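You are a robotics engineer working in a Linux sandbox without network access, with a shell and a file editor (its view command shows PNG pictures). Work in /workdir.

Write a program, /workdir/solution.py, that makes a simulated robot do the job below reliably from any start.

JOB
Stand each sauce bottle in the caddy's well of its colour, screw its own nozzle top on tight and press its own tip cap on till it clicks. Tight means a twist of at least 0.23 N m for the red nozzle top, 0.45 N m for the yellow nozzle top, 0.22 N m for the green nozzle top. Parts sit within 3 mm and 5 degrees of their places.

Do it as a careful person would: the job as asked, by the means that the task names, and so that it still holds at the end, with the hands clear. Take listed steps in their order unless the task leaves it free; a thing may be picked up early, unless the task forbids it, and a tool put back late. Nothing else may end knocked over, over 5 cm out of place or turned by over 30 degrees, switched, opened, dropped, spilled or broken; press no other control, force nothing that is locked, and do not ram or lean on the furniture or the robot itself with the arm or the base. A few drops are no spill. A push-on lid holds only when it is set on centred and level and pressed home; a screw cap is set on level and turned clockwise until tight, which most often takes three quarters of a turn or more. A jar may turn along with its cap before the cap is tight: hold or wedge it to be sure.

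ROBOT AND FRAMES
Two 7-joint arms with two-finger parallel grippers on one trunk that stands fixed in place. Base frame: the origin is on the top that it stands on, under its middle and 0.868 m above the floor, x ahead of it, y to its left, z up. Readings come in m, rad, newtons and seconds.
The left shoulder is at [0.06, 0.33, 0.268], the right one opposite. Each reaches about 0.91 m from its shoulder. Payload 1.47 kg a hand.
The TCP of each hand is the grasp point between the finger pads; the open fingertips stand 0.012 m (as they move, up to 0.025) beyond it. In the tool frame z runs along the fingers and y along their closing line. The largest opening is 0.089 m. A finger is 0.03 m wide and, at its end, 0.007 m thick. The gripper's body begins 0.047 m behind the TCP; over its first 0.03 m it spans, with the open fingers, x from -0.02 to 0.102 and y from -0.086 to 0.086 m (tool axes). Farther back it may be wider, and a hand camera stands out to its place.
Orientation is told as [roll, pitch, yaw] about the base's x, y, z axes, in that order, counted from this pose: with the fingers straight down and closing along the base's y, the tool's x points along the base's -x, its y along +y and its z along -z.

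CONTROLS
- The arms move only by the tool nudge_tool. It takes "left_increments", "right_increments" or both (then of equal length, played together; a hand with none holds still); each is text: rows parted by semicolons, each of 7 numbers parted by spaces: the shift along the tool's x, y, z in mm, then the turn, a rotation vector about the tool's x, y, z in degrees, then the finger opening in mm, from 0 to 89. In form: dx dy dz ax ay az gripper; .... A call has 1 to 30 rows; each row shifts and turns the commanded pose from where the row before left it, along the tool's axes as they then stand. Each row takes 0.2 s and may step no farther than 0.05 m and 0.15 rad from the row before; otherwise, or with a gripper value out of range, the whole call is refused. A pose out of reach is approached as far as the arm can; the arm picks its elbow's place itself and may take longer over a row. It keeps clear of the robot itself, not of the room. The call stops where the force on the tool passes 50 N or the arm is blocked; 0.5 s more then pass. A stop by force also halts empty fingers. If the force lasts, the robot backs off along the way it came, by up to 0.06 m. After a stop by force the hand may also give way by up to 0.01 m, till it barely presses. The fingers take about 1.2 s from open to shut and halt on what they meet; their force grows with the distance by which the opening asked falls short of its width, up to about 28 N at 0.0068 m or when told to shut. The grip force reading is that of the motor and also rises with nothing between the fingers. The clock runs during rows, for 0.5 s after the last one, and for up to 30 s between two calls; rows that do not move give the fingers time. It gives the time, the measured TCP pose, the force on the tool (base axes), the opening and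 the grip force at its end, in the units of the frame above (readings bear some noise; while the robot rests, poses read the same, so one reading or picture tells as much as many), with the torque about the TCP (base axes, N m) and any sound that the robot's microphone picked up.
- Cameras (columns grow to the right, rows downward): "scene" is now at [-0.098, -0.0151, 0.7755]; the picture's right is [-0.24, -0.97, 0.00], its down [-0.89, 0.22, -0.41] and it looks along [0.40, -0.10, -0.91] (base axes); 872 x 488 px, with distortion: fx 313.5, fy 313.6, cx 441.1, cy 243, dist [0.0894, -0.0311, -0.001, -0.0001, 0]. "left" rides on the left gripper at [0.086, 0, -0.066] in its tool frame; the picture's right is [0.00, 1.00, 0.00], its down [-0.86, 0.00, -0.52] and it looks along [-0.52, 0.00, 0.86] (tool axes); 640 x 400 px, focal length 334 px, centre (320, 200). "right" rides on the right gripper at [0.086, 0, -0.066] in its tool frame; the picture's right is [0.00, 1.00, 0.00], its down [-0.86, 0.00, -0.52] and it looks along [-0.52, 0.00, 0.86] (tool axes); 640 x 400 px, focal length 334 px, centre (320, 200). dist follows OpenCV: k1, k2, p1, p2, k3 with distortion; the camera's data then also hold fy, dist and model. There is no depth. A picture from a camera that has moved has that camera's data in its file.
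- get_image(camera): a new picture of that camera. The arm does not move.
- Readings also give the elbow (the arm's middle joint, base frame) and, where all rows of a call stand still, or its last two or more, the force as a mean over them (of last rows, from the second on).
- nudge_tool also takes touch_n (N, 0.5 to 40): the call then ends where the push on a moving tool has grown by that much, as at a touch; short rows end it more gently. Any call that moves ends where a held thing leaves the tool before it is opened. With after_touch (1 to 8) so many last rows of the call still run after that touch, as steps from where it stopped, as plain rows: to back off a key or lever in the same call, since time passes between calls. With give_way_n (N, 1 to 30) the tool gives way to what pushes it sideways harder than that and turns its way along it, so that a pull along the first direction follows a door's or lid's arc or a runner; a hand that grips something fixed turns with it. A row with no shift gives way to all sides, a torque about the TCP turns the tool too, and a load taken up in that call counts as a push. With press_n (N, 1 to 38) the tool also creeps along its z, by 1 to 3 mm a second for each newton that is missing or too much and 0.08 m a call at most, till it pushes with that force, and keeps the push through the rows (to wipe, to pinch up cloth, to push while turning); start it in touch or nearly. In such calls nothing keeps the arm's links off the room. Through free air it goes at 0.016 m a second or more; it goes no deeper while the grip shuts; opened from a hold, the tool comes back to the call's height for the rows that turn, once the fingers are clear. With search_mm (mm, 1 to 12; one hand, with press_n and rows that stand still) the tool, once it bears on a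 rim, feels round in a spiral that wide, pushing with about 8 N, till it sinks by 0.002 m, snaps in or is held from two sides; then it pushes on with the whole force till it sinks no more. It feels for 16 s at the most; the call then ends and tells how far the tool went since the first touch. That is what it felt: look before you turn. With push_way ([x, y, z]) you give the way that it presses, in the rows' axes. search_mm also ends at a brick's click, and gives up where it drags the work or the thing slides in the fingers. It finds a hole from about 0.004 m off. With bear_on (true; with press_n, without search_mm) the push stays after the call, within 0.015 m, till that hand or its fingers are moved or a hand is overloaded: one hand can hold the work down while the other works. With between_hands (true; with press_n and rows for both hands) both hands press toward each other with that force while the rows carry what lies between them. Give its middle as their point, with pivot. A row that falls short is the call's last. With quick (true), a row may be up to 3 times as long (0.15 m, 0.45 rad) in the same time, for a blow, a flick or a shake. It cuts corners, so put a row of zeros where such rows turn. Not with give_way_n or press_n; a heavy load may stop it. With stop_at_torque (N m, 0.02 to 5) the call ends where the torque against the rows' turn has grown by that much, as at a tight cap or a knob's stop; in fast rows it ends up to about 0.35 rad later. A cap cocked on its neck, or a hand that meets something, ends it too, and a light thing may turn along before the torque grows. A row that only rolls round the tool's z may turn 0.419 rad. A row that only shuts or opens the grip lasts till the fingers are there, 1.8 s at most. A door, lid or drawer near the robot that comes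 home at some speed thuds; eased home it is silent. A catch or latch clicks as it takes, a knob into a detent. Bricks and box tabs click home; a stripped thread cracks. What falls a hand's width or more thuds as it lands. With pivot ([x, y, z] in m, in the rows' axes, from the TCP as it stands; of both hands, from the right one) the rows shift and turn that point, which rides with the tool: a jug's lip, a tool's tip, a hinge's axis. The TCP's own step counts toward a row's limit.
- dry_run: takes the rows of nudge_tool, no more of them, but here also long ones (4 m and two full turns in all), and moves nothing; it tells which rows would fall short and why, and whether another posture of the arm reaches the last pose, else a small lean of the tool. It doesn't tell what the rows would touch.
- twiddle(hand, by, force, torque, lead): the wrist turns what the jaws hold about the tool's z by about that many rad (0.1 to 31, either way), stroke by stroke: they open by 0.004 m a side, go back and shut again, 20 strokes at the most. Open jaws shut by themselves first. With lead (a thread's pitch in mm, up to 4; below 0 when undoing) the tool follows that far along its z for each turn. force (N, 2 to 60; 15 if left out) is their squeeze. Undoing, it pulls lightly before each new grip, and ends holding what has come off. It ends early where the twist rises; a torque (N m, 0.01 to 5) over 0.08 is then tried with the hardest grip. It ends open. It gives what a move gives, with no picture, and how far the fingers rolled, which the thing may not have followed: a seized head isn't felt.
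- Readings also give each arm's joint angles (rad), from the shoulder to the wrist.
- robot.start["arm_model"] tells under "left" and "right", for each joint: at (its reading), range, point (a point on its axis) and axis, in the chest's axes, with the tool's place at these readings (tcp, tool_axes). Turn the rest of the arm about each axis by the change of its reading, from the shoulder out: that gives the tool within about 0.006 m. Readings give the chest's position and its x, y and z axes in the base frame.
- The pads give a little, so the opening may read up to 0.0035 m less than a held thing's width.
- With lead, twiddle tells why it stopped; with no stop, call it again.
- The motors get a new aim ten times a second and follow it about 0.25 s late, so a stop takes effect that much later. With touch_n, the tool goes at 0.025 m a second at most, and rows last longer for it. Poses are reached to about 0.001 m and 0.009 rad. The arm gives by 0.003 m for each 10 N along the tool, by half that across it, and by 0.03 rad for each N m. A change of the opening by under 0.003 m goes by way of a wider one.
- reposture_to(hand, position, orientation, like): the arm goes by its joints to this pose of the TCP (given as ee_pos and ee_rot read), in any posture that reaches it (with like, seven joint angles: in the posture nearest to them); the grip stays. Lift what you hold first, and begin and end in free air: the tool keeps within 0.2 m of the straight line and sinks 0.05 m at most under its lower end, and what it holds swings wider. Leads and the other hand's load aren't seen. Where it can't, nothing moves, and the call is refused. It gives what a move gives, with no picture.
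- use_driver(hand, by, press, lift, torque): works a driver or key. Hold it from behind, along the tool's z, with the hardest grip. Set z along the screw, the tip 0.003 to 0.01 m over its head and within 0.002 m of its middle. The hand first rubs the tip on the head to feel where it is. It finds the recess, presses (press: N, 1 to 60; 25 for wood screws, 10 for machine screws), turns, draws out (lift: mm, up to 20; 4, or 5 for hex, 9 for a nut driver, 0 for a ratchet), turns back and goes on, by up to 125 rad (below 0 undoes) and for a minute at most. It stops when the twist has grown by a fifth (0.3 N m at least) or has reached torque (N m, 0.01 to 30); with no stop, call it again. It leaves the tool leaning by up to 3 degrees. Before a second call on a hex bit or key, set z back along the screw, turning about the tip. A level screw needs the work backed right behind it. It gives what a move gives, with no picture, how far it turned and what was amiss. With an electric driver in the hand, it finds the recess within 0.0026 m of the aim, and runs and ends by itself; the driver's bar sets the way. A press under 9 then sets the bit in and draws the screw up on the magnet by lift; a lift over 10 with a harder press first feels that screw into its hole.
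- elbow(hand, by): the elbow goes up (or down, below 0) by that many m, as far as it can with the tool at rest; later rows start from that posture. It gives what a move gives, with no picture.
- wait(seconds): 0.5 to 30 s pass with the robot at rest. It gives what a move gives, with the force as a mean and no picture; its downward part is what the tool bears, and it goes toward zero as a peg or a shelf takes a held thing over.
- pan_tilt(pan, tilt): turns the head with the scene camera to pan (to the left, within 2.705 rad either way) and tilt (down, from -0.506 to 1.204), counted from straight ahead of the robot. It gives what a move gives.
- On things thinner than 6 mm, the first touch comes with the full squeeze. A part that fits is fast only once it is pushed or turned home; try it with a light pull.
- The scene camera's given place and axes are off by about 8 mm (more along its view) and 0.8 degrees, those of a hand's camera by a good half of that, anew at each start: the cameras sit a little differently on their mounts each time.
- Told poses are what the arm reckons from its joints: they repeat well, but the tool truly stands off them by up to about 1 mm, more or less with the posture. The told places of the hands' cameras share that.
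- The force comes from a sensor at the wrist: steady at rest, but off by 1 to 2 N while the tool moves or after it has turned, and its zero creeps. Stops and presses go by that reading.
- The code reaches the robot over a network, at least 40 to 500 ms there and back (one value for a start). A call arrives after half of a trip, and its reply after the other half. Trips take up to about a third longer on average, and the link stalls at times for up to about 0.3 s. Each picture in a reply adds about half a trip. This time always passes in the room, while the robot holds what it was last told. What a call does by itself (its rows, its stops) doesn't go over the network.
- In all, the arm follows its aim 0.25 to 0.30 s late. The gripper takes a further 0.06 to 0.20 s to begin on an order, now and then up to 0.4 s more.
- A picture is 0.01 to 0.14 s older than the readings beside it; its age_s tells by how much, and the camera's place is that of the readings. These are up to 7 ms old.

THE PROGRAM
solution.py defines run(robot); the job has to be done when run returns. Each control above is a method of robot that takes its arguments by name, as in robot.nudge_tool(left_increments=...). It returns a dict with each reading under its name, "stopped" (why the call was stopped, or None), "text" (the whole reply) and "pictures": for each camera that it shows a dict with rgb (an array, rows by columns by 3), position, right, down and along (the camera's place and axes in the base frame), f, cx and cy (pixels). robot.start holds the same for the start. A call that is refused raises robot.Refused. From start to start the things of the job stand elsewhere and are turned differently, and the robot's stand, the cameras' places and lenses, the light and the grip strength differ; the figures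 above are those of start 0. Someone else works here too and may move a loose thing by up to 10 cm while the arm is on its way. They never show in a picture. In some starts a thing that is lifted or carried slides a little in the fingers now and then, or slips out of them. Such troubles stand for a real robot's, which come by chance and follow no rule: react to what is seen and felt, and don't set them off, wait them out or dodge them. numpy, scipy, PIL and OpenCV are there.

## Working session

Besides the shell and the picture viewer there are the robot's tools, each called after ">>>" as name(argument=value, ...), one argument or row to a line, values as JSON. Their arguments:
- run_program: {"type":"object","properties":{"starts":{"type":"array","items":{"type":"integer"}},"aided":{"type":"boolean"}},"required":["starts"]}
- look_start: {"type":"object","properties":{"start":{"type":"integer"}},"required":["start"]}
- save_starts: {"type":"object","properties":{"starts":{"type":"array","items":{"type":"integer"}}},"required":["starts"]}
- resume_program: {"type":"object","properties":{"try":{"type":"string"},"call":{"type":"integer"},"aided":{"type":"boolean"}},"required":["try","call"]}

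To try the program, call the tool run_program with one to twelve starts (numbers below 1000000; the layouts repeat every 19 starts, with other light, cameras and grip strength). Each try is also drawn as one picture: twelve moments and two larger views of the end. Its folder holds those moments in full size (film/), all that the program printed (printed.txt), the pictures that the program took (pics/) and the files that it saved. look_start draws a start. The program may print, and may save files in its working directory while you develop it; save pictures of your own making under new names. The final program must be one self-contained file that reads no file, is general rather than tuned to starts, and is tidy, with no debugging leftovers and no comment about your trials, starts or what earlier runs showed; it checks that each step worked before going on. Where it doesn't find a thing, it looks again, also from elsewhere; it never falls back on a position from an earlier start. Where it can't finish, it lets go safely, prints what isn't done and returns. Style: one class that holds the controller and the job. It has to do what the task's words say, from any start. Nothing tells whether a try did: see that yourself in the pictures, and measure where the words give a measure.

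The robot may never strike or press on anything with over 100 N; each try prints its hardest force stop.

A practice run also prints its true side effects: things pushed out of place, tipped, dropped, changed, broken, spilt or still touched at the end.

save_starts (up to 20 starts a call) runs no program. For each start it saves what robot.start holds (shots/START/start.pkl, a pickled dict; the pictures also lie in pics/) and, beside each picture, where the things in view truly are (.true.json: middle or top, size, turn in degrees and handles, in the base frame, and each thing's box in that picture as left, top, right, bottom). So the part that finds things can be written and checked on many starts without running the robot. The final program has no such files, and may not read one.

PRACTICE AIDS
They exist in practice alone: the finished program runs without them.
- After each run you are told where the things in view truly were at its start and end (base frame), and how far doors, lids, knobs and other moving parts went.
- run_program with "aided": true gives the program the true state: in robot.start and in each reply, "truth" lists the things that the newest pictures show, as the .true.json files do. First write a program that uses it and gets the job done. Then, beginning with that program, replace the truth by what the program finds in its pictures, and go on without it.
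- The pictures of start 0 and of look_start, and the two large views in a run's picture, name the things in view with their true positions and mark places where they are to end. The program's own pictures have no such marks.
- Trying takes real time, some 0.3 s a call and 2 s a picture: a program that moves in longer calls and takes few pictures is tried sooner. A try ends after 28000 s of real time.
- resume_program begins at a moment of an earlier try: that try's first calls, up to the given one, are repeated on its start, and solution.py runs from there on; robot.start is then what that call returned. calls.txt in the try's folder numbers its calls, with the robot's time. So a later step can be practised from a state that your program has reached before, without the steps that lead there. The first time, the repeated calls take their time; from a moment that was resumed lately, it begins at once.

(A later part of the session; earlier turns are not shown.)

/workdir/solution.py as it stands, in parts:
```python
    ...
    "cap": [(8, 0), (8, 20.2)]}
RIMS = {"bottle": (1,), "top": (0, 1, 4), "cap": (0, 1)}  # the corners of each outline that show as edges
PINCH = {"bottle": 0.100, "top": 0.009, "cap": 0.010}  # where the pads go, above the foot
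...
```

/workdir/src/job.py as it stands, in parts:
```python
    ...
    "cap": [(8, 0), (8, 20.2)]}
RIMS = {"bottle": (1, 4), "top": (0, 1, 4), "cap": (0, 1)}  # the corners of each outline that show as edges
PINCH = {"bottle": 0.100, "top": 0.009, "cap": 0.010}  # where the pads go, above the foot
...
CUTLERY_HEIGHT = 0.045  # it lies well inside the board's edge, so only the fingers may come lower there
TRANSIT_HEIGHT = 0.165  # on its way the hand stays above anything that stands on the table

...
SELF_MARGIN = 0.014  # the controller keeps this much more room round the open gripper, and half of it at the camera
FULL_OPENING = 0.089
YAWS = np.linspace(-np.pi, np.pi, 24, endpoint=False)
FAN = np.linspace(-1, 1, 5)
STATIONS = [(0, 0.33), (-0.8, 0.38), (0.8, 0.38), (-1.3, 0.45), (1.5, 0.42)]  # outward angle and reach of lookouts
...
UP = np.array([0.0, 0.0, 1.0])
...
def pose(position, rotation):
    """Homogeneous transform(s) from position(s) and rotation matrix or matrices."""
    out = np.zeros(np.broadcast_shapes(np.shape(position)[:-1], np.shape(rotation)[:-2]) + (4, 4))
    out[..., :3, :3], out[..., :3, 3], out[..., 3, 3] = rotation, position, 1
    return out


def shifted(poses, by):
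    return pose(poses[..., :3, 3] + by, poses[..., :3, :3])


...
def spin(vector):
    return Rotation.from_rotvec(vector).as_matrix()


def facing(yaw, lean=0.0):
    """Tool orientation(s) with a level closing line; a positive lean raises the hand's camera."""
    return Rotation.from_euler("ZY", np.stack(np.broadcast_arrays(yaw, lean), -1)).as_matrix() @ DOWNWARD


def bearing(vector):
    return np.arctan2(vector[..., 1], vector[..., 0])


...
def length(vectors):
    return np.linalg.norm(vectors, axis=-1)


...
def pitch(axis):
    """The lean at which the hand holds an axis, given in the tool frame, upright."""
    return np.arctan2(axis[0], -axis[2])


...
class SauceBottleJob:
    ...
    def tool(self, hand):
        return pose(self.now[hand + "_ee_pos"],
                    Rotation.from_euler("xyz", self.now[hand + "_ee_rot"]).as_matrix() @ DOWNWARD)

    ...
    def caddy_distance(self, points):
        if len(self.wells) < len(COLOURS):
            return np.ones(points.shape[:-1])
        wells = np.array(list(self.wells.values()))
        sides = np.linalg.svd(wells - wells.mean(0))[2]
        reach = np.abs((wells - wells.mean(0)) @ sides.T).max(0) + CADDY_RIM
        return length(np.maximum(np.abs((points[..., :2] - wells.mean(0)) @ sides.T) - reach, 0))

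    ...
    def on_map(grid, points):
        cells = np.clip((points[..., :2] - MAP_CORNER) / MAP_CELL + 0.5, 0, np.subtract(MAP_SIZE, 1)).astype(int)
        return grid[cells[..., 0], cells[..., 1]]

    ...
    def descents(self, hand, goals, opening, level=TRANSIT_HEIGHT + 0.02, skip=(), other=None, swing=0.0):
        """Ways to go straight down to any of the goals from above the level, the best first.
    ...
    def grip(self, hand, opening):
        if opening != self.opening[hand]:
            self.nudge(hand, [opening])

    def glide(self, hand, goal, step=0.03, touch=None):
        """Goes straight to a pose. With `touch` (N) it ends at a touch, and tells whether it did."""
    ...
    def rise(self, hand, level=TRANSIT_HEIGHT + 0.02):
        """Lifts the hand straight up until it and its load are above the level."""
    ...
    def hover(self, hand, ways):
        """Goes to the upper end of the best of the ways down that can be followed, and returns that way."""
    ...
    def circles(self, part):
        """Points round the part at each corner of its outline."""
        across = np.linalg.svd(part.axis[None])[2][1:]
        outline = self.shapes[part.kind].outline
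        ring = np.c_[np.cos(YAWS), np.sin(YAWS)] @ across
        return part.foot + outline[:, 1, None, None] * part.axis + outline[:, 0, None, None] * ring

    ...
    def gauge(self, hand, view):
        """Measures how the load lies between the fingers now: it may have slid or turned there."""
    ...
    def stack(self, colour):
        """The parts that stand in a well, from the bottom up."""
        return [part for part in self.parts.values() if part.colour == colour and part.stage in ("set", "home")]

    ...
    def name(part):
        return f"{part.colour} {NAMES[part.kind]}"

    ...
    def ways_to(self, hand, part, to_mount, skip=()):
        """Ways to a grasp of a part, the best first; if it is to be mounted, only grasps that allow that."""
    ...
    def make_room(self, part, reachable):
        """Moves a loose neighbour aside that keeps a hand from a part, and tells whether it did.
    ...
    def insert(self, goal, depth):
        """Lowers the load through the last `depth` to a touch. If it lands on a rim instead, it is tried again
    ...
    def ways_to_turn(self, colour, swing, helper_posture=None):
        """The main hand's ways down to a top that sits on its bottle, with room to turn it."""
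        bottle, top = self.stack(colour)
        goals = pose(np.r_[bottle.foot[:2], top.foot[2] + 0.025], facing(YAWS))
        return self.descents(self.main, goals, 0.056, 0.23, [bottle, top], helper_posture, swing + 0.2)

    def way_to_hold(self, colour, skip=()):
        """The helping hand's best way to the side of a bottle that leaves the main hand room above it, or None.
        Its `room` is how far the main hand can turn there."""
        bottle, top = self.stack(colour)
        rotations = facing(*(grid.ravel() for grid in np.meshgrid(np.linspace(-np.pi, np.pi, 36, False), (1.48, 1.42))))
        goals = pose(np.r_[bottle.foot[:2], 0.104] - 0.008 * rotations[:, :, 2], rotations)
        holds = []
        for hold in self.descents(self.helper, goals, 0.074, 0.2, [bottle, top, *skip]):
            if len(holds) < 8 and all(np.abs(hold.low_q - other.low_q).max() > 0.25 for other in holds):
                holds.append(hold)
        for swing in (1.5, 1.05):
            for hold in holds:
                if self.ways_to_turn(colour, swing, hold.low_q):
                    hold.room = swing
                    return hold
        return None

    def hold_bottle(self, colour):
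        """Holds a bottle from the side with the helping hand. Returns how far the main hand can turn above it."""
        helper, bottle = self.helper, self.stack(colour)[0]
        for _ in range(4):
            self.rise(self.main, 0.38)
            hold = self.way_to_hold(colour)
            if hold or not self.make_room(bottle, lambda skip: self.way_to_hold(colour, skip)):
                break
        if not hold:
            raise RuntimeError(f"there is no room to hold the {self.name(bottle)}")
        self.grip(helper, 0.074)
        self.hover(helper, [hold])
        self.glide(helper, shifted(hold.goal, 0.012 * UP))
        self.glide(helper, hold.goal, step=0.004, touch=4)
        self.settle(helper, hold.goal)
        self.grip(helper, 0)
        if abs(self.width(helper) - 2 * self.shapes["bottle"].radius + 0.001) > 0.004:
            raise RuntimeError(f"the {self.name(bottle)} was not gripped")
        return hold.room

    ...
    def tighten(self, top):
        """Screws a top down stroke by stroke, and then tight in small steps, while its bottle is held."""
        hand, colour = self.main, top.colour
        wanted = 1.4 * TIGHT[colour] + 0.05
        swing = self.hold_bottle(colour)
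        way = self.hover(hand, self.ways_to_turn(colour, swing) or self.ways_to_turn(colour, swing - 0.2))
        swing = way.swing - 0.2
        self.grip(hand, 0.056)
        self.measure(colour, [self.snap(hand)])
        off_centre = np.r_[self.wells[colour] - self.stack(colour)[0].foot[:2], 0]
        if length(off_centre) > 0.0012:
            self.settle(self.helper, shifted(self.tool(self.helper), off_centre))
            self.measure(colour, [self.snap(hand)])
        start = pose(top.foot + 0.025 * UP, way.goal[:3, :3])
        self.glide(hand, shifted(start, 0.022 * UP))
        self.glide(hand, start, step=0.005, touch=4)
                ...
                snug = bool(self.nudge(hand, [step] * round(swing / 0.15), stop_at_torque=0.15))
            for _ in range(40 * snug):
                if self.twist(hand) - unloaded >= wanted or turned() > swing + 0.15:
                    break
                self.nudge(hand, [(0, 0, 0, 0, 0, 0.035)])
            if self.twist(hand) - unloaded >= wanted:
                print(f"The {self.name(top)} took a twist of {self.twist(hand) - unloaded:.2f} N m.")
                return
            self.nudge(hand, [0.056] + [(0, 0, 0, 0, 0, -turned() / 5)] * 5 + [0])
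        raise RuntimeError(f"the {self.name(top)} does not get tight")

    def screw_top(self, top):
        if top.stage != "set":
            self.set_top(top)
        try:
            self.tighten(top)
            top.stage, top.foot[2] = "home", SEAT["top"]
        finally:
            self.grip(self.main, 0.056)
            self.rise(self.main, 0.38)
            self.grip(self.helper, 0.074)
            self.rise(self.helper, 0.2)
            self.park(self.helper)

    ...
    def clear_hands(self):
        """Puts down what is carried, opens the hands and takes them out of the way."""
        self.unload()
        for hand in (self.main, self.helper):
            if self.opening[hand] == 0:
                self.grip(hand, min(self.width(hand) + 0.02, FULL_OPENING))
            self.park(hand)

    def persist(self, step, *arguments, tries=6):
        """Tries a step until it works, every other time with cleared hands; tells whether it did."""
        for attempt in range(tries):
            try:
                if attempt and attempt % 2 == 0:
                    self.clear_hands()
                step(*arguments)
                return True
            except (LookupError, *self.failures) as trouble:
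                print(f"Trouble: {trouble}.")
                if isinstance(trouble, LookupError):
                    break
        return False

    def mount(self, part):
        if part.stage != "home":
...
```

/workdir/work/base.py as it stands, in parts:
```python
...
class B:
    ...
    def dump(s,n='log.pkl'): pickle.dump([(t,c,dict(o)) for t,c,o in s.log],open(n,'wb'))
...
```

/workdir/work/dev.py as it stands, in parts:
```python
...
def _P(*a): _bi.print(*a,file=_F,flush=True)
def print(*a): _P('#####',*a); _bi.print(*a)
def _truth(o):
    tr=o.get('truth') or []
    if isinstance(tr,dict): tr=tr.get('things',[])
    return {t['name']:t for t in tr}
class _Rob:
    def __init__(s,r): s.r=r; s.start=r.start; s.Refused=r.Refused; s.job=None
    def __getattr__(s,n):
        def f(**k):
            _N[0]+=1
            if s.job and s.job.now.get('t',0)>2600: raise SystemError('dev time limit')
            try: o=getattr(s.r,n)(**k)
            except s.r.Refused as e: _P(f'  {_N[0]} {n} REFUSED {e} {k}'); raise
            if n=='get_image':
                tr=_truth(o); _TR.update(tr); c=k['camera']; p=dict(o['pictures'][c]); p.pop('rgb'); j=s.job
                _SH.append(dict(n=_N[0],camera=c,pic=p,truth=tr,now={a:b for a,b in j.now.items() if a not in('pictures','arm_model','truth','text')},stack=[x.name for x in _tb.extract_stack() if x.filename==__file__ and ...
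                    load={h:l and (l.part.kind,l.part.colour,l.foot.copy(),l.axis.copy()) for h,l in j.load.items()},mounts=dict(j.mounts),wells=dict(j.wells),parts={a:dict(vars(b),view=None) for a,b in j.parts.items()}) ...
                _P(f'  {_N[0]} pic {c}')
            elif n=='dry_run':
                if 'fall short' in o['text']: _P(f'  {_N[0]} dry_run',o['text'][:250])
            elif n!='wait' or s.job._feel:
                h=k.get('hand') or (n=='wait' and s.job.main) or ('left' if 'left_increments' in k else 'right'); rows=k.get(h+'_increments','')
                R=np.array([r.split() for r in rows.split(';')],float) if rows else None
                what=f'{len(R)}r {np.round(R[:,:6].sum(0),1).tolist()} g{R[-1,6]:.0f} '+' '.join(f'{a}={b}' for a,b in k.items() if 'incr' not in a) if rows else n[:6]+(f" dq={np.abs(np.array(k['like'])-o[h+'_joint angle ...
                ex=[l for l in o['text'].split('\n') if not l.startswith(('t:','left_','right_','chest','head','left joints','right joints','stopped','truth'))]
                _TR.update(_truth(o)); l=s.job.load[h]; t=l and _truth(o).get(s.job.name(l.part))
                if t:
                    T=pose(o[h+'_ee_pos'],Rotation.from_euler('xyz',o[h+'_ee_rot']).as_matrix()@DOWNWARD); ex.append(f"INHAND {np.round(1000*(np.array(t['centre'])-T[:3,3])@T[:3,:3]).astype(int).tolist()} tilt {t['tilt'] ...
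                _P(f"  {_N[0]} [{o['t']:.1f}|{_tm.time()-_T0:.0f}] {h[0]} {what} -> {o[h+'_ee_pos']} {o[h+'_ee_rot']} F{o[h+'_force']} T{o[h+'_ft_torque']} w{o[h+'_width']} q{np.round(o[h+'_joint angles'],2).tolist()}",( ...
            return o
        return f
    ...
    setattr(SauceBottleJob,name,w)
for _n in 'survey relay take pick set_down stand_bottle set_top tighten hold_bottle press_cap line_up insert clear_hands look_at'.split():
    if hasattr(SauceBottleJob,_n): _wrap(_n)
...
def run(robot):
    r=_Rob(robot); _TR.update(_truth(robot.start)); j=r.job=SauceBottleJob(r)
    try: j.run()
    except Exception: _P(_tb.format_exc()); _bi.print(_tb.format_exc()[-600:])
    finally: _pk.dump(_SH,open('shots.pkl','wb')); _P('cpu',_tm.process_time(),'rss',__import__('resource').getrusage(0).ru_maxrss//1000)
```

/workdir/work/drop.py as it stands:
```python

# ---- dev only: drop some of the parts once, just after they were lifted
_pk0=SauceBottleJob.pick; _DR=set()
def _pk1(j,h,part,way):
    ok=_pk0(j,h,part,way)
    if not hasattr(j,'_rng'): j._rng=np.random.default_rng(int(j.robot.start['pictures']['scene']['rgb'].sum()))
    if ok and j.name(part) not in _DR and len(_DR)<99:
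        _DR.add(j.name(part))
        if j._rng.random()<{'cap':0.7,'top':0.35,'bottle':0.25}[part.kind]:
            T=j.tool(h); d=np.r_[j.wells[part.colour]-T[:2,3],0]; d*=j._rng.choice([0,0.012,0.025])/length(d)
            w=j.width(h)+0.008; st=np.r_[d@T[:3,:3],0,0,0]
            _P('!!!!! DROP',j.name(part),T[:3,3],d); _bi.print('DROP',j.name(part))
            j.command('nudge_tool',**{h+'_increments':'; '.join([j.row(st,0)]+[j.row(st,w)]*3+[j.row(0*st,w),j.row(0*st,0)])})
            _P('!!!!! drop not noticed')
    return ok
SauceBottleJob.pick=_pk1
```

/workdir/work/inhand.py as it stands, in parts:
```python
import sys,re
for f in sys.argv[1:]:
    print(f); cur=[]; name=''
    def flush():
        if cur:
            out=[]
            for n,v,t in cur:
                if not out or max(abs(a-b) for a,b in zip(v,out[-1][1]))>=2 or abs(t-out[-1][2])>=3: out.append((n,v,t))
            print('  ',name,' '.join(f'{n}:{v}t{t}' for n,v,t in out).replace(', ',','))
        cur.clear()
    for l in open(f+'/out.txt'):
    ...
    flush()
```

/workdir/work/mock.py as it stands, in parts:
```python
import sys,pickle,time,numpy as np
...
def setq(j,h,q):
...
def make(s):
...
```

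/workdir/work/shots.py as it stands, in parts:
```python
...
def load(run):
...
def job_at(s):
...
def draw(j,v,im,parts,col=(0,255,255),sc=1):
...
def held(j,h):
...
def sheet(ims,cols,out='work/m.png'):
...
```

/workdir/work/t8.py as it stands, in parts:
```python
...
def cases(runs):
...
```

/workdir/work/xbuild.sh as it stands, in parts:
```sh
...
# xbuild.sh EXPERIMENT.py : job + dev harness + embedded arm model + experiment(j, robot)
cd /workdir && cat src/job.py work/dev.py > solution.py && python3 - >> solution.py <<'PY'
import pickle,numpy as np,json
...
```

```bash
cd /workdir && grep -c "caddy is not where" runs/02[46]_*/out.txt | grep -v ":0"; python3 - <<'E'
s=open('src/job.py').read()
def rep(a,b,n=1):
    global s
    assert s.count(a)==n,(a,s.count(a))
    s=s.replace(a,b)
a=s.index('    def way_to_hold('); b=s.index('        self.glide(helper, shifted(hold.goal, 0.012 * UP))')
s=s[:a]+'''    def ways_to_hold(self, colour, skip=()):
        """Yields the helping hand's ways to the side of a bottle that leave the main hand room above it,
        the best first. The `room` of each is how far the main hand can turn there."""
        bottle, top = self.stack(colour)
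        rotations = facing(*(grid.ravel() for grid in np.meshgrid(np.linspace(-np.pi, np.pi, 36, False), (1.48, 1.42))))
        goals = pose(np.r_[bottle.foot[:2], 0.104] - 0.008 * rotations[:, :, 2], rotations)
        holds = []
        for hold in self.descents(self.helper, goals, HOLD_OPENING, 0.2, [bottle, top, *skip]):
            if len(holds) < 8 and all(np.abs(hold.low_q - other.low_q).max() > 0.25 for other in holds):
                holds.append(hold)
        holds = [Record(**vars(hold), room=room) for hold in holds for room in (1.5, 1.05)]
        for hold in sorted(holds, key=lambda hold: hold.cost - 1.5 * hold.room):
            if self.ways_to_turn(colour, hold.room, hold.low_q):
                yield hold

    def hold_bottle(self, colour):
        """Holds a bottle from the side with the helping hand. Returns how far the main hand can turn above it."""
        helper, bottle = self.helper, self.stack(colour)[0]

        def reachable(skip=()):
            return any(self.ways_to_hold(colour, skip))

        for _ in range(3):
            self.rise(self.main, 0.38)
            if reachable() or not self.make_room(bottle, reachable):
                break
        self.grip(helper, HOLD_OPENING)
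        hold = self.hover(helper, self.ways_to_hold(colour))
'''+s[b:]
rep('self.grip(self.helper, 0.074)','self.grip(self.helper, HOLD_OPENING)')
rep('FULL_OPENING = 0.089\n','FULL_OPENING = 0.089\nHOLD_OPENING, TURN_OPENING = 0.074, 0.056  # round a bottle in its well, and round the top on it\n')
s=s.replace('goals, 0.056, 0.23','goals, TURN_OPENING, 0.23').replace('self.grip(hand, 0.056)','self.grip(hand, TURN_OPENING)').replace('[0.056] + [','[TURN_OPENING] + [').replace('self.grip(self.main, 0.056)','self.grip(self.main, TURN_OPENING)')
open('src/job.py','w').write(s)
E
grep -n "0.056\|0.074" src/job.py
cat > work/t22.py <<'E'
import sys,importlib; sys.path.insert(0,'work')
from mock import *
# reachability of lying parts over the table
s=int(sys.argv[1]); j=make(s); rng=np.random.default_rng(1)
for p in j.parts.values(): p.foot=None
setq(j,'left',[-1.06,-0.27,-0.04,1.97,-0.01,1.44,0]); setq(j,'right',[-1.07,-0.26,-0.03,1.97,0,1.44,0.01])
res={}
for kind,tilt in (('cap',np.pi/2),('top',2.09),('bottle',np.pi/2)):
    p=j.parts[kind,'red']; sh=j.shapes[kind]; n=0; bad=[]
    while n<60:
        axis=facing(rng.uniform(-np.pi,np.pi),tilt)@-UP; c=np.array([rng.uniform(0.05,0.4),rng.uniform(-0.7,0.25),0])
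        p.axis=axis; p.foot=c-axis*sh.height*0.4; pts=j.circles(p).reshape(-1,3); p.foot[2]-=pts[:,2].min(); p.error=0.001
        if j.caddy_distance(pts).min()<=0 or j.on_map(j.board_distance,pts).min()<=0 or min(length(pts[:,:2]-a.shoulder[:2]).min() for a in j.arms.values())<0.065 or length(pts[:,:2]).min()<0.05: continue
        n+=1
        if not (j.ways_to('right',p,False) or j.ways_to('left',p,False)): bad.append((np.round(c[:2],2).tolist(),int(np.degrees(bearing(axis))),round(float(j.caddy_distance(pts).min()),3),round(float(j.on_map(j.board_distance,pts).min()),3)))
    p.foot=None
    print(kind,len(bad),'of',n,bad,flush=True)
E
mkdir -p /tmp/old/src && cp work/job_v4.py /tmp/old/src/job.py && ln -sfn /workdir/work /tmp/old/work && ln -sfn /workdir/shots /tmp/old/shots
(OMP_NUM_THREADS=1 python3 work/t22.py 6 > /tmp/a.txt & (cd /tmp/old; OMP_NUM_THREADS=1 python3 work/t22.py 6 > /tmp/b.txt); wait); cat /tmp/a.txt; echo OLD; cut -c1-30 /tmp/b.txt
```

```text
runs/024_start11/out.txt:2
runs/024_start13/out.txt:2
runs/024_start14/out.txt:2
runs/024_start17/out.txt:2
runs/024_start22/out.txt:2
runs/024_start29/out.txt:2
62:HOLD_OPENING, TURN_OPENING = 0.074, 0.056  # round a bottle in its well, and round the top on it
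cap 7 of 60 [([0.16, -0.3], 161, 0.076, 0.21), ([0.24, -0.26], -165, 0.0, 0.136), ([0.1, -0.24], 166, 0.133, 0.268), ([0.14, -0.3], -177, 0.095, 0.23), ([0.09, -0.0], 124, 0.167, 0.276), ([0.06, -0.41], 145, 0.183, 0.312), ([0.24, -0.12], 98, 0.001, 0.136)]
top 7 of 60 [([0.33, -0.06], 163, 0.012, 0.022), ([0.08, 0.0], -76, 0.169, 0.276), ([0.2, -0.28], -122, 0.012, 0.148), ([0.22, -0.33], -108, 0.002, 0.138), ([0.12, 0.24], -146, 0.338, 0.256), ([0.2, -0.3], 65, 0.023, 0.158), ([0.15, -0.3], -123, 0.07, 0.206)]
bottle 4 of 60 [([0.16, -0.36], 92, 0.062, 0.192), ([0.06, 0.09], 177, 0.196, 0.256), ([0.24, -0.35], -50, 0.013, 0.072), ([0.17, -0.33], -101, 0.035, 0.17)]
OLD
cap 12 of 60 [([0.16, -0.3], 1
top 10 of 60 [([0.33, -0.06], 
bottle 7 of 60 [([0.16, -0.36]
```

```bash
cd /workdir && (OMP_NUM_THREADS=1 python3 work/t8.py 1 026_start22 026_start24 026_start9 2>&1 | grep -v "^('cap\|^('top" > /tmp/a.txt & (cd /tmp/old; ln -sfn /workdir/runs runs; OMP_NUM_THREADS=1 python3 work/t8.py 1 026_start22 026_start24 026_start9 2>&1 | grep -v "^('cap\|^('top" > /tmp/b.txt); wait); cat /tmp/a.txt; echo OLD; tail -5 /tmp/b.txt; grep -h "gauge" runs/026_start22/out.txt | grep bottle | cut -c1-200
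```

```text
('bottle', '026_start22') 6 dfoot/dpitch/err/score mean [-0.38  0.    3.35 -1.06 -1.02  0.19  2.78  0.52] sd [7.25 0.   7.94 4.38] max [13.15  0.   20.7   9.98] minscore 0.44
('bottle', '026_start24') 7 dfoot/dpitch/err/score mean [-0.83  0.    0.28  0.54 -0.44 -0.23  0.38  0.51] sd [0.36 0.   0.71 0.17] max [1.27 0.   1.67 0.79] minscore 0.47
('bottle', '026_start9') 7 dfoot/dpitch/err/score mean [ 0.03  0.    1.62  0.75 -0.01  0.29  1.55  0.49] sd [1.06 0.   3.05 1.17] max [2.18 0.   9.02 3.26] minscore 0.39
0.47362446784973145
OLD
  ret = um.true_divide(
('bottle', '026_start22') 6 dfoot/dpitch/err/score mean [ 1.02  0.    6.13 -1.39  0.15  0.19  5.2    nan] sd [2.37 0.   9.77 3.82] max [ 6.1   0.   26.81  9.48] minscore nan
('bottle', '026_start24') 7 dfoot/dpitch/err/score mean [-0.83  0.    0.3   0.54 -0.44 -0.23  0.41  0.46] sd [0.37 0.   0.74 0.17] max [1.27 0.   1.79 0.79] minscore 0.42
('bottle', '026_start9') 7 dfoot/dpitch/err/score mean [ 0.02  0.    1.62  0.76 -0.01  0.29  1.54  0.44] sd [1.09 0.   3.05 1.37] max [2.18 0.   9.02 3.8 ] minscore 0.35
0.470228910446167
     gauge [ -0.1   -0.   109.03] pitch 0.9 agree 0.73 score 0.55 green sauce bottle: err [1.  0.1 1.3] true [0.283, -0.267, 0.272] tilt 0
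     gauge [ 20.18   0.   107.73] pitch -14.3 agree 0.45 score 0.44 yellow sauce bottle: err [-1.9 -3.  -2.1] true [0.286, -0.179, 0.273] tilt 0
     gauge [-77.36   0.    71.06] pitch 49.3 agree 0.33 score nan red sauce bottle: err [-2.4  2.9  1.4] true [0.286, -0.091, 0.273] tilt 0
```

```bash
cd /workdir && cat > work/t23.py <<'E'
import sys; sys.path.insert(0,'work')
from shots import *
from t8 import cases
rng=np.random.default_rng(0); ims=[]
for run,s,l0 in cases(sys.argv[1:]):
    if l0[0]!='bottle' or abs(pitch(l0[3]))<0.3: continue
    j,v,im=job_at(s); l=j.load['right']; T=j.tool('right'); tr=s['truth'].get(j.name(l.part))
    if not tr: continue
    out=[]
    for pert in (0,1,1):
        l.foot,l.axis=l0[2].copy(),l0[3].copy()
        t=spin(np.array([0,rng.normal()*0.06*pert,0])); pad=np.array([0,0,0.01]); l.foot=t@(l.foot-pad)+pad+rng.normal(size=3)*(0.003,0,0.004)*pert; l.axis=t@l.axis
        p=held(j,'right'); e0=1000*(p.foot+p.axis*0.0725-tr['centre'])@T[:3,:3]
        sc=j.gauge('right',v); p=held(j,'right'); e=1000*(p.foot+p.axis*0.0725-tr['centre'])@T[:3,:3]
        out.append(f"{e0[[0,2]].round(1)}->{e[[0,2]].round(1)} dp{np.degrees(pitch(l.axis)-pitch(l0[3])):.1f} s{sc:.2f}")
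        if not pert: draw(j,v,im,[p]); ims.append(im.copy())
    print(run,s['n'],s['stack'][-3:-1],f'pitch {np.degrees(pitch(l0[3])):.0f}',*out,sep=' | ')
sheet([cv2.resize(i,None,fx=0.5,fy=0.5) for i in ims[:12]],3)
E
python3 work/t23.py 026_start22 026_start9 026_start0 026_start23 026_start31 024_start22 024_start11 024_start13 024_start14 024_start16 024_start17 024_start29 2>&1 | cut -c1-260
```

```text
026_start22 | 539 | ['two_views', 'view_from'] | pitch 46 | [0.6 0.7]->[-6.4  5.1] dp0.0 s0.63 | [1.1 3.8]->[-8.   3.7] dp1.8 s0.60 | [-3.9 -0.1]->[-8.5  3.1] dp2.4 s0.64
026_start22 | 542 | ['line_up', 'two_views'] | pitch 46 | [0.5 0.6]->[-6.3  5.2] dp0.0 s0.67 | [-1.   4.1]->[-7.9  3.7] dp1.9 s0.64 | [4.5 1.8]->[-6.7  4.8] dp0.4 s0.63
026_start9 | 61 | ['relay', 'set_down'] | pitch -34 | [-0.9  0.8]->[ 1.7 -0.6] dp2.8 s0.39 | [-0.8  0.4]->[ 0.8 -0.6] dp1.6 s0.41 | [0.6 2.4]->[ 1.8 -0.6] dp2.9 s0.39
026_start9 | 238 | ['two_views', 'view_from'] | pitch -26 | [-1.6  0.2]->[-0.5  0.2] dp0.0 s0.57 | [1.1 4.2]->[-0.3  0.6] dp0.2 s0.47 | [-2.2  7.8]->[-0.7  0.2] dp-0.3 s0.49
026_start9 | 241 | ['line_up', 'two_views'] | pitch -26 | [-1.7  0.5]->[-0.7  0.3] dp-0.0 s0.57 | [0.3 2. ]->[-0.6  0.4] dp0.0 s0.55 | [ 1.  -2.5]->[-0.8  0. ] dp-0.3 s0.54
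026_start0 | 389 | ['two_views', 'view_from'] | pitch -34 | [-2.   0.9]->[-1.1  0.5] dp0.0 s0.47 | [-2.3  5.9]->[-2.3  5.9] dp-1.1 s0.45 | [-7.8  3.1]->[-0.4  0.2] dp0.9 s0.46
026_start0 | 392 | ['line_up', 'two_views'] | pitch -34 | [-1.4  1. ]->[-0.6  0.4] dp0.0 s0.49 | [0.6 9.6]->[-0.   9.3] dp2.3 s0.47 | [-3.  -3.5]->[-0.2  1.9] dp0.8 s0.47
026_start31 | 187 | ['two_views', 'view_from'] | pitch -34 | [-1.9  0.3]->[-0.5  0.5] dp0.0 s0.58 | [2.3 7.3]->[0.4 2.3] dp1.2 s0.54 | [-4.6  4.8]->[-0.3  1.7] dp0.2 s0.52
026_start31 | 190 | ['line_up', 'two_views'] | pitch -34 | [-2.1  0.6]->[-0.9  0.6] dp0.0 s0.48 | [ 1.5 -4.2]->[0.1 0.6] dp1.4 s0.52 | [-4.9  2.2]->[1.2 0. ] dp2.7 s0.43
024_start22 | 394 | ['two_views', 'view_from'] | pitch -34 | [-0.   0.8]->[-0.2  0.6] dp-0.0 s0.59 | [ 0.5 -2.2]->[-0.   0.3] dp0.3 s0.57 | [3.9 4.1]->[-0.3  0.7] dp-0.2 s0.48
024_start22 | 397 | ['line_up', 'two_views'] | pitch -34 | [0.  0.1]->[-0.2  0.1] dp0.0 s0.48 | [-2.5  1.3]->[ 0.1 -0.3] dp0.5 s0.46 | [-3.8  1.7]->[ 1.3 -0.4] dp2.0 s0.46
024_start22 | 402 | ['two_views', 'view_from'] | pitch -34 | [0.2 0.8]->[-0.2  0.6] dp0.0 s0.58 | [5.3 4.3]->[-0.1  0.5] dp0.1 s0.47 | [1.9 2. ]->[-0.2  0.6] dp-0.1 s0.53
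024_start22 | 405 | ['line_up', 'two_views'] | pitch -34 | [-0.1  0.4]->[-0.3  0.5] dp0.4 s0.49 | [2.1 1.4]->[ 1.6 -0.2] dp2.8 s0.46 | [-2.7 -4.8]->[1.7 1.8] dp2.9 s0.45
024_start22 | 410 | ['unload', 'set_down'] | pitch -34 | [-0.2  0.6]->[-0.2  0.6] dp-0.0 s0.62 | [-0.4 -0.8]->[-0.4  0.7] dp-0.3 s0.57 | [ 1.9 -7.1]->[-0.2  0.4] dp-0.1 s0.51
024_start11 | 88 | ['two_views', 'view_from'] | pitch 78 | [ 0.3 -0.3]->[-1.   0.7] dp0.8 s0.38 | [1.7 0.6]->[0.9 1.6] dp-3.2 s0.24 | [ 3.1 -3.7]->[-1.   0.5] dp0.9 s0.33
024_start11 | 91 | ['line_up', 'two_views'] | pitch 78 | [ 0.7 -0.2]->[-0.2  1.7] dp0.6 s0.43 | [2.2 4.6]->[-0.2  1.8] dp0.6 s0.38 | [-0.6 -4.9]->[-1.2  0.4] dp2.0 s0.33
024_start11 | 358 | ['two_views', 'view_from'] | pitch -34 | [-0.4  0.3]->[-0.5  0.4] dp0.2 s0.63 | [-3.8  3.8]->[-1.2  2.4] dp-0.5 s0.52 | [-3.1  3.8]->[-1.1  2.4] dp-0.4 s0.52
024_start11 | 361 | ['line_up', 'two_views'] | pitch -34 | [0.4 0.6]->[0.  0.2] dp0.5 s0.55 | [ 3.9 10.3]->[0.9 0.2] dp1.6 s0.42 | [1.1 3.6]->[0.9 1.8] dp1.6 s0.51
024_start11 | 366 | ['two_views', 'view_from'] | pitch -34 | [-0.2  0.6]->[-0.2  0.6] dp-0.0 s0.64 | [-6.3  3.4]->[-0.1  2.6] dp0.3 s0.55 | [3.3 0.4]->[0.5 0.2] dp1.0 s0.58
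024_start11 | 369 | ['line_up', 'two_views'] | pitch -34 | [-0.6  0.5]->[-0.8  0.7] dp0.5 s0.56 | [ 5.7 -5.4]->[-0.3  0.7] dp1.1 s0.49 | [-5.8 -2.5]->[-0.3  0.7] dp1.2 s0.51
024_start11 | 374 | ['unload', 'set_down'] | pitch -34 | [0.  0.6]->[-0.2  0.4] dp-0.0 s0.58 | [2.8 9. ]->[-0.9 11.1] dp0.8 s0.41 | [-4.   0.8]->[0.3 1.1] dp0.6 s0.54
024_start13 | 85 | ['two_views', 'view_from'] | pitch -23 | [-0.6  0.4]->[-0.1  1.1] dp-0.0 s0.58 | [-1.1 10.1]->[-0.2  9.9] dp0.8 s0.49 | [-3.  -0.6]->[0.  1.8] dp0.2 s0.54
024_start13 | 88 | ['line_up', 'two_views'] | pitch -23 | [0.1 0.6]->[2.  1.3] dp1.7 s0.48 | [-4.5  5.5]->[2.4 2.2] dp2.3 s0.44 | [-5.1  1. ]->[2.8 1.7] dp2.7 s0.48
024_start13 | 357 | ['two_views', 'view_from'] | pitch -34 | [-1.4  0.4]->[-0.8  1.7] dp0.0 s0.55 | [-1.9 -2.1]->[0.2 0.7] dp1.4 s0.54 | [-5.1 -1.2]->[0.8 0.5] dp2.1 s0.51
024_start13 | 360 | ['line_up', 'two_views'] | pitch -34 | [-0.1  0.5]->[0.1 1.5] dp-0.0 s0.48 | [3.  2.2]->[1.5 2.7] dp1.7 s0.49 | [0.4 4.1]->[0.4 3.7] dp0.5 s0.48
024_start13 | 365 | ['two_views', 'view_from'] | pitch -34 | [-0.9  0.3]->[0.5 1.4] dp1.4 s0.58 | [-0.7 -2.4]->[0.6 1.4] dp1.5 s0.56 | [ 0.4 -1.6]->[0.7 1.2] dp1.6 s0.58
024_start13 | 368 | ['line_up', 'two_views'] | pitch -34 | [-0.3  0.5]->[1.7 1.2] dp1.9 s0.50 | [-2.2  3.9]->[-0.2  3.1] dp-0.3 s0.48 | [-1.5  1.4]->[-0.4  2. ] dp-0.7 s0.49
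024_start13 | 373 | ['unload', 'set_down'] | pitch -34 | [-0.3  0.3]->[1.  1.1] dp0.8 s0.57 | [-1.1 -5.8]->[1.2 0.9] dp1.1 s0.56 | [-0.1 -1.7]->[1.2 1. ] dp1.1 s0.55
024_start14 | 377 | ['two_views', 'view_from'] | pitch -34 | [-0.7  1.1]->[-0.9  1.2] dp0.5 s0.59 | [-1.3  3.1]->[-0.4  2.4] dp1.1 s0.55 | [-5.3  1.2]->[-0.5  1.9] dp0.9 s0.56
024_start14 | 380 | ['line_up', 'two_views'] | pitch -34 | [-0.1  0.6]->[-0.4  0.7] dp0.6 s0.61 | [-3.3  0.7]->[-0.1  0.7] dp0.9 s0.58 | [0.1 4.9]->[0.2 4.1] dp1.3 s0.56
024_start14 | 385 | ['two_views', 'view_from'] | pitch -34 | [-0.5  0.1]->[-0.6  0.3] dp0.4 s0.59 | [-4.4 -1.7]->[-0.4  1. ] dp0.7 s0.54 | [ 1.  -0.7]->[-0.4  0. ] dp0.7 s0.59
024_start14 | 388 | ['line_up', 'two_views'] | pitch -34 | [-0.2  0.6]->[-0.4  0.8] dp0.6 s0.60 | [3.1 4.3]->[-0.6  0.9] dp0.5 s0.43 | [-6.   2.1]->[-0.1  1.7] dp0.9 s0.54
024_start14 | 393 | ['unload', 'set_down'] | pitch -34 | [-1.   0.5]->[-0.5  0.6] dp1.1 s0.55 | [-1.2 -0.5]->[-1.   1.4] dp0.4 s0.55 | [-3.  1.]->[-0.5  0.7] dp1.1 s0.54
024_start16 | 86 | ['two_views', 'view_from'] | pitch -34 | [-2.4  1.3]->[-1.7  1.6] dp-0.0 s0.62 | [-1.1 10.1]->[-2.2  8. ] dp0.1 s0.51 | [-1.4  7. ]->[-1.8  1.7] dp-0.1 s0.53
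024_start16 | 89 | ['line_up', 'two_views'] | pitch -34 | [-1.6  1.7]->[-1.4  1.6] dp-0.5 s0.56 | [-10.9   2.7]->[-0.1 -0.1] dp1.1 s0.49 | [0.1 1.5]->[0.  1.4] dp1.5 s0.45
024_start16 | 354 | ['two_views', 'view_from'] | pitch -23 | [-2.6  1.2]->[-2.5  1.2] dp-0.0 s0.65 | [-0.7 -1. ]->[-2.4  0.8] dp0.0 s0.57 | [-3.9 -3.1]->[-2.1  0.4] dp0.2 s0.59
024_start16 | 357 | ['line_up', 'two_views'] | pitch -23 | [-1.7  0.5]->[-1.6  0. ] dp-0.0 s0.57 | [ 0.2 -0.7]->[-0.8 -0.2] dp0.8 s0.56 | [2.5 8. ]->[-2.1  0.1] dp-0.6 s0.47
024_start17 | 374 | ['two_views', 'view_from'] | pitch -34 | [-1.7  0.8]->[-1.1  1.5] dp0.0 s0.60 | [-1.1  1.9]->[-0.9  1.5] dp0.3 s0.56 | [-1.  -3.4]->[-0.7  0.7] dp0.5 s0.62
024_start17 | 377 | ['line_up', 'two_views'] | pitch -34 | [-1.7  1.4]->[-1.1  1.5] dp-0.0 s0.49 | [-9.3  7.2]->[0.3 1.3] dp1.8 s0.43 | [ 0.7 -0.2]->[-0.6  1.2] dp0.7 s0.55
024_start17 | 382 | ['two_views', 'view_from'] | pitch -34 | [-2.4  1.8]->[-1.6  2. ] dp0.0 s0.60 | [1.9 7.6]->[-1.1  2.6] dp0.7 s0.60 | [-3.6  4. ]->[-0.6  3. ] dp1.4 s0.58
024_start17 | 385 | ['line_up', 'two_views'] | pitch -34 | [-2.1  1.1]->[-1.3  1.4] dp0.8 s0.57 | [-6.6  0.4]->[0.1 0.6] dp2.4 s0.48 | [-0.4  0.3]->[-1.2  1.7] dp0.9 s0.45
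024_start17 | 390 | ['unload', 'set_down'] | pitch -34 | [-2.1  1.4]->[-1.1  0.4] dp0.7 s0.53 | [-0.4  3.1]->[-1.   0.4] dp0.7 s0.53 | [ 0.9 -2.8]->[-0.8 -0. ] dp1.1 s0.51
024_start29 | 347 | ['two_views', 'view_from'] | pitch -34 | [-0.6  1.1]->[-0.6  1.1] dp0.0 s0.58 | [-1.8  1. ]->[-0.3  0.7] dp0.2 s0.53 | [-1.8 -2.2]->[0.3 0.6] dp1.0 s0.56
024_start29 | 350 | ['line_up', 'two_views'] | pitch -34 | [-1.3  0.5]->[-1.3  0.8] dp0.0 s0.47 | [-3.1 -0.7]->[-0.5  0.9] dp1.1 s0.45 | [-1.9  1. ]->[-0.5  1. ] dp1.1 s0.44
024_start29 | 355 | ['two_views', 'view_from'] | pitch -34 | [-1.5  0.4]->[-1.5  0.4] dp-0.0 s0.57 | [ 3.5 -0.1]->[-0.6  0.3] dp1.1 s0.61 | [-2.5 -5. ]->[-0.6  0.2] dp1.0 s0.56
024_start29 | 358 | ['line_up', 'two_views'] | pitch -34 | [-1.6  0.6]->[-1.4  0.6] dp0.0 s0.47 | [-4.3  0.3]->[-0.4  0.7] dp1.3 s0.43 | [-0.2 -2.3]->[-0.4  0.6] dp1.2 s0.45
024_start29 | 363 | ['unload', 'set_down'] | pitch -34 | [-1.2  0.8]->[-1.2  0.8] dp0.0 s0.59 | [-7.3 -0.4]->[-1.1  1.9] dp0.1 s0.52 | [-3.5  7.6]->[-1.1  1.6] dp0.2 s0.50
```

```bash
cd /workdir && python3 - <<'E'
s=open('src/job.py').read()
def rep(a,b,n=1):
    global s
    assert s.count(a)==n,(a,s.count(a))
    s=s.replace(a,b)
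rep('RIMS = {"bottle": (1, 4),','RIMS = {"bottle": (1,),')
rep('''        """Tries a step until it works, every other time with cleared hands; tells whether it did."""
        for attempt in range(tries):
            try:
                if attempt and attempt % 2 == 0:
                    self.clear_hands()
                step(*arguments)
                return True
            except (LookupError, *self.failures) as trouble:
                print(f"Trouble: {trouble}.")
                if isinstance(trouble, LookupError):
                    break
        return False
''','''        """Tries a step until it works, every other time with cleared hands; tells whether it did.
        A search that has failed all over the table is not repeated."""
        for attempt in range(tries):
            try:
                if attempt and attempt % 2 == 0:
                    self.clear_hands()
                step(*arguments)
                return True
            except Exception as trouble:
                print(f"Trouble: {trouble}.")
                if type(trouble) is LookupError or self.now["t"] > PATIENCE:
                    break
        return False
''')
rep('''TRANSIT_HEIGHT = 0.165''','''PATIENCE = 5000  # seconds after which a step that fails is not tried again
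TRANSIT_HEIGHT = 0.165''')
open('src/job.py','w').write(s)
d=open('work/dev.py').read()
d=d.replace("raise SystemError('dev time limit')","raise _Limit('dev time limit')").replace("class _Rob:","class _Limit(BaseException): pass\nclass _Rob:")
d=d.replace("    except Exception: _P(_tb.format_exc()); _bi.print(_tb.format_exc()[-600:])\n    finally: _pk.dump(_SH,open('shots.pkl','wb')); _P('cpu'","    except (Exception,_Limit): _P(_tb.format_exc()); _bi.print(_tb.format_exc()[-600:])\n    finally: _pk.dump(_SH,open('shots.pkl','wb')); _P('cpu'")
d=d.replace("def print(*a): _P('#####',*a); _bi.print(*a)","""def print(*a):
    _P('#####',*a); _bi.print(*a); import sys; e=sys.exc_info()[1]
    if e is not None and type(e) not in (RuntimeError,LookupError): _P(_tb.format_exc()); _bi.print(_tb.format_exc()[-500:])""")
d=d.replace("'survey relay take","'survey make_room relay take")
open('work/dev.py','w').write(d)
E
python3 work/t23.py 026_start22 026_start9 024_start11 2>&1 | cut -c1-260 | head -8; grep -n "_Limit" work/dev.py | cut -c1-100; grep -n "bottle" runs/024_start11/out.txt | grep "== \|Trouble" | head -20
```

```text
026_start22 | 539 | ['two_views', 'view_from'] | pitch 46 | [0.6 0.7]->[0.6 0.7] dp0.0 s0.00 | [1.1 3.8]->[1.1 3.8] dp1.8 s0.00 | [-3.9 -0.1]->[-3.9 -0.1] dp2.4 s0.00
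026_start22 | 542 | ['line_up', 'two_views'] | pitch 46 | [0.5 0.6]->[0.5 0.6] dp0.0 s0.00 | [-1.   4.1]->[-1.   4.1] dp1.9 s0.00 | [4.5 1.8]->[4.5 1.8] dp0.4 s0.00
026_start9 | 61 | ['relay', 'set_down'] | pitch -34 | [-0.9  0.8]->[-0.3 -0.2] dp-0.0 s0.35 | [-0.8  0.4]->[ 0.8 -0.6] dp1.6 s0.41 | [0.6 2.4]->[ 1.7 -0.6] dp2.7 s0.39
026_start9 | 238 | ['two_views', 'view_from'] | pitch -26 | [-1.6  0.2]->[-0.5  0.2] dp0.0 s0.57 | [1.1 4.2]->[-0.3  0.6] dp0.2 s0.47 | [-2.2  7.8]->[-0.7  0.2] dp-0.3 s0.49
026_start9 | 241 | ['line_up', 'two_views'] | pitch -26 | [-1.7  0.5]->[-0.7  0.3] dp-0.0 s0.57 | [0.3 2. ]->[-0.6  0.4] dp0.0 s0.55 | [ 1.  -2.5]->[-0.8  0. ] dp-0.3 s0.54
024_start11 | 88 | ['two_views', 'view_from'] | pitch 78 | [ 0.3 -0.3]->[0.5 0.5] dp-0.0 s0.38 | [-0.4  5.5]->[ 4.5 -0. ] dp-0.6 s0.28 | [-6.1  3.5]->[1.4 0.4] dp-0.3 s0.30
024_start11 | 91 | ['line_up', 'two_views'] | pitch 78 | [ 0.7 -0.2]->[1.3 1.6] dp-0.3 s0.46 | [3.4 6.7]->[1.2 1.4] dp-0.3 s0.33 | [-1.1 -4.3]->[10.4 -1.1] dp0.7 s0.35
024_start11 | 358 | ['two_views', 'view_from'] | pitch -34 | [-0.4  0.3]->[-0.5  0.4] dp0.2 s0.63 | [3.7 7.3]->[ 0.3 -0.3] dp1.2 s0.54 | [-3.2  4.8]->[-1.1  2.4] dp-0.4 s0.52
15:class _Limit(BaseException): pass
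21:            if s.job and s.job.now.get('t',0)>2600: raise _Limit('dev time limit')
76:    except (Exception,_Limit): _P(_tb.format_exc()); _bi.print(_tb.format_exc()[-600:])
57:== stand_bottle green sauce bottle (call 49, cpu 28)
58:== take green sauce bottle (call 49, cpu 28)
61:== pick right green sauce bottle (call 52, cpu 32)
69:== line_up green sauce bottle (call 59, cpu 32)
71:##### Trouble: the green sauce bottle slipped out.
72:== stand_bottle green sauce bottle (call 60, cpu 33)
73:== take green sauce bottle (call 60, cpu 33)
85:== pick right green sauce bottle (call 72, cpu 36)
95:== line_up green sauce bottle (call 81, cpu 37)
147:== hold_bottle green (call 129, cpu 45)
226:== stand_bottle yellow sauce bottle (call 206, cpu 56)
227:== take yellow sauce bottle (call 206, cpu 56)
230:== pick right yellow sauce bottle (call 209, cpu 59)
238:== line_up yellow sauce bottle (call 216, cpu 59)
282:== hold_bottle yellow (call 257, cpu 66)
368:== stand_bottle red sauce bottle (call 341, cpu 78)
369:== take red sauce bottle (call 341, cpu 78)
372:== pick right red sauce bottle (call 344, cpu 80)
381:== line_up red sauce bottle (call 352, cpu 80)
389:== stand_bottle red sauce bottle (call 361, cpu 83)
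```

```bash
cd /workdir && for f in runs/019_*/out.txt runs/024_*/out.txt runs/018_*/out.txt; do if grep -q "slipped" $f; then echo "=== $f"; grep -B6 -m1 "slipped" $f | grep "^  [0-9]" | cut -c1-150; fi; done; grep -c "INHAND" runs/024_*/out.txt | head -3; python3 work/inhand.py runs/024_* runs/026_* 2>&1 | tail -30 | cut -c1-220
```

```text
=== runs/019_start22/out.txt
  133 [232.2|367] r 2r [-5.2, 0.4, 0.7, 0.0, -0.1, -0.1] g72  -> [0.1794, 0.1212, 0.1737] [0.0, 0.004, -2.096] F[0.0, 0.2, -0.2] T[-0.03, 0.0, 0.0] w0
  134 [235.7|370] r 14r [0.2, 0.3, 65.4, 0.0, -0.2, -0.1] g72 touch_n=4 -> [0.1789, 0.1207, 0.1079] [0.002, -0.003, -2.091] F[-0.2, 0.0, 0.1] T[0.0, -
  135 [236.8|371] r 2r [0.7, 0.3, -0.3, 0.0, 0.0, 0.0] g72  -> [0.1801, 0.1216, 0.1084] [0.0, -0.004, -2.093] F[-0.3, -0.4, 0.2] T[0.06, -0.04, 0.0] w
  136 [238.8|373] r 1r [0.0, 0.0, 0.0, 0.0, 0.0, 0.0] g0  -> [0.18, 0.1217, 0.1086] [0.001, -0.004, -2.093] F[-0.2, -0.3, 0.0] T[0.04, -0.03, 0.0] w0.
  137 [241.2|377] r 8r [-0.7, 0.2, -185.0, 0.0, 0.0, 0.0] g0  -> [0.1798, 0.1219, 0.2903] [0.002, 0.0, -2.091] F[-0.1, 0.3, 0.0] T[-0.05, -0.02, 0.0] 
=== runs/024_start11/out.txt
  57 [105.7|194] r 14r [-0.3, -0.2, 66.0, -0.1, -0.1, -0.0] g72 touch_n=4 -> [0.3305, 0.0651, 0.1087] [0.005, 0.0, -2.094] F[0.0, -0.3, -0.1] T[0.04, 
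  58 [107.8|197] r 1r [0.0, 0.0, 0.0, 0.0, 0.0, 0.0] g0  -> [0.3305, 0.065, 0.1087] [0.005, 0.0, -2.094] F[-0.1, -0.3, 0.0] T[0.03, -0.02, 0.0] w0.050
  59 [110.2|201] r 8r [0.0, 0.9, -185.0, 0.0, 0.0, 0.0] g0  -> [0.3307, 0.0655, 0.2929] [0.005, 0.0, -2.094] F[0.0, -0.4, -0.4] T[0.06, 0.0, -0.01] w0
  60 [112.8|208] r repost dq=0.047 -> [0.3226, -0.1583, 0.3775] [0.13, 0.023, -2.154] F[-0.4, -0.4, -0.1] T[0.06, -0.05, -0.01] w0.0 q[1.03, -0.62, -0
=== runs/024_start13/out.txt
  407 [876.3|1345] r 6r [0.1, -0.5, 122.8, 0.1, 0.0, -0.0] g62  -> [0.1742, 0.0877, 0.0813] [0.002, 0.0, -1.833] F[0.2, -0.2, 0.0] T[0.01, 0.01, 0.0] 
  409 pic right
  410 [882.4|1352] r 12r [-0.1, 0.9, 55.1, 0.1, 0.0, -0.0] g62 touch_n=4 -> [0.1756, 0.0873, 0.0257] [0.002, 0.0, -1.833] F[0.1, 0.0, -0.1] T[-0.01, 0
  411 [884.8|1355] r 1r [0.0, 0.0, 0.0, 0.0, 0.0, 0.0] g0  -> [0.1754, 0.0875, 0.0259] [-0.005, 0.002, -1.833] F[0.3, 0.1, -0.1] T[-0.01, 0.03, 0.0] w
  412 [888.2|1359] r 8r [0.4, -0.9, -185.0, 0.0, 0.0, 0.0] g0  -> [0.1762, 0.0875, 0.2112] [-0.005, 0.004, -1.834] F[0.3, 0.2, -0.2] T[-0.03, 0.04, 0.
runs/024_start11/out.txt:102
runs/024_start13/out.txt:107
runs/024_start14/out.txt:105
   right green tip cap  992:[2,0,20]t1
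   right green tip cap  1010:[1,0,20]t0
   right green tip cap  1028:[2,0,21]t1
   right green tip cap  1046:[3,0,20]t0
   right green tip cap  1064:[2,0,21]t0
   right green tip cap  1083:[1,0,20]t0
   right green tip cap  1101:[2,0,19]t0
   right green tip cap  1119:[3,0,20]t0
   right green tip cap  1137:[3,0,19]t0
   right green tip cap  1155:[2,0,20]t0
   right green tip cap  1174:[1,-1,20]t0
   right green tip cap  1193:[2,0,20]t0
   right green tip cap  1399:[1,0,20]t0
   right green tip cap  1417:[2,0,20]t0
   right green tip cap  1435:[3,0,20]t0 1439:[1,0,20]t0
   right green tip cap  1453:[2,0,21]t1
   right green tip cap  1471:[2,-1,20]t0
runs/026_start9
   right green tip cap  36:[-1,0,24]t0
   right green sauce bottle  56:[16,0,30]t0 57:[16,0,30]t3 58:[16,-1,31]t0
   right yellow nozzle top  78:[7,1,12]t0 79:[6,0,13]t13 80:[7,0,12]t0
   right green sauce bottle  98:[7,0,36]t0 101:[7,0,36]t11 105:[7,0,36]t1
   right green nozzle top  128:[1,1,1]t0 141:[1,-1,1]t0
   right green tip cap  203:[0,0,17]t0 204:[2,0,29]t0
   right yellow sauce bottle  232:[13,0,33]t0 235:[14,0,33]t26 239:[14,0,33]t0
   right yellow nozzle top  256:[0,0,2]t0 257:[0,0,0]t0
   right yellow tip cap  333:[0,0,17]t0
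   right red sauce bottle  364:[6,-1,36]t0 365:[6,0,35]t3 366:[6,0,35]t0 368:[6,0,35]t11 372:[5,0,36]t0
   right red nozzle top  391:[0,0,2]t0
   right red tip cap  466:[0,0,17]t0
```

```bash
cd /workdir && cp src/job.py work/job_v5.py && python3 - <<'E'
d=open('work/drop.py').read()
d=d.replace("{'cap':0.7,'top':0.35,'bottle':0.25}","{'cap':0.25,'top':0.2,'bottle':0.15}")
open('work/drop.py','w').write(d)
E
cat src/job.py work/dev.py work/drop.py > solution.py && python3 -m py_compile solution.py
```

```text
(no output)
```

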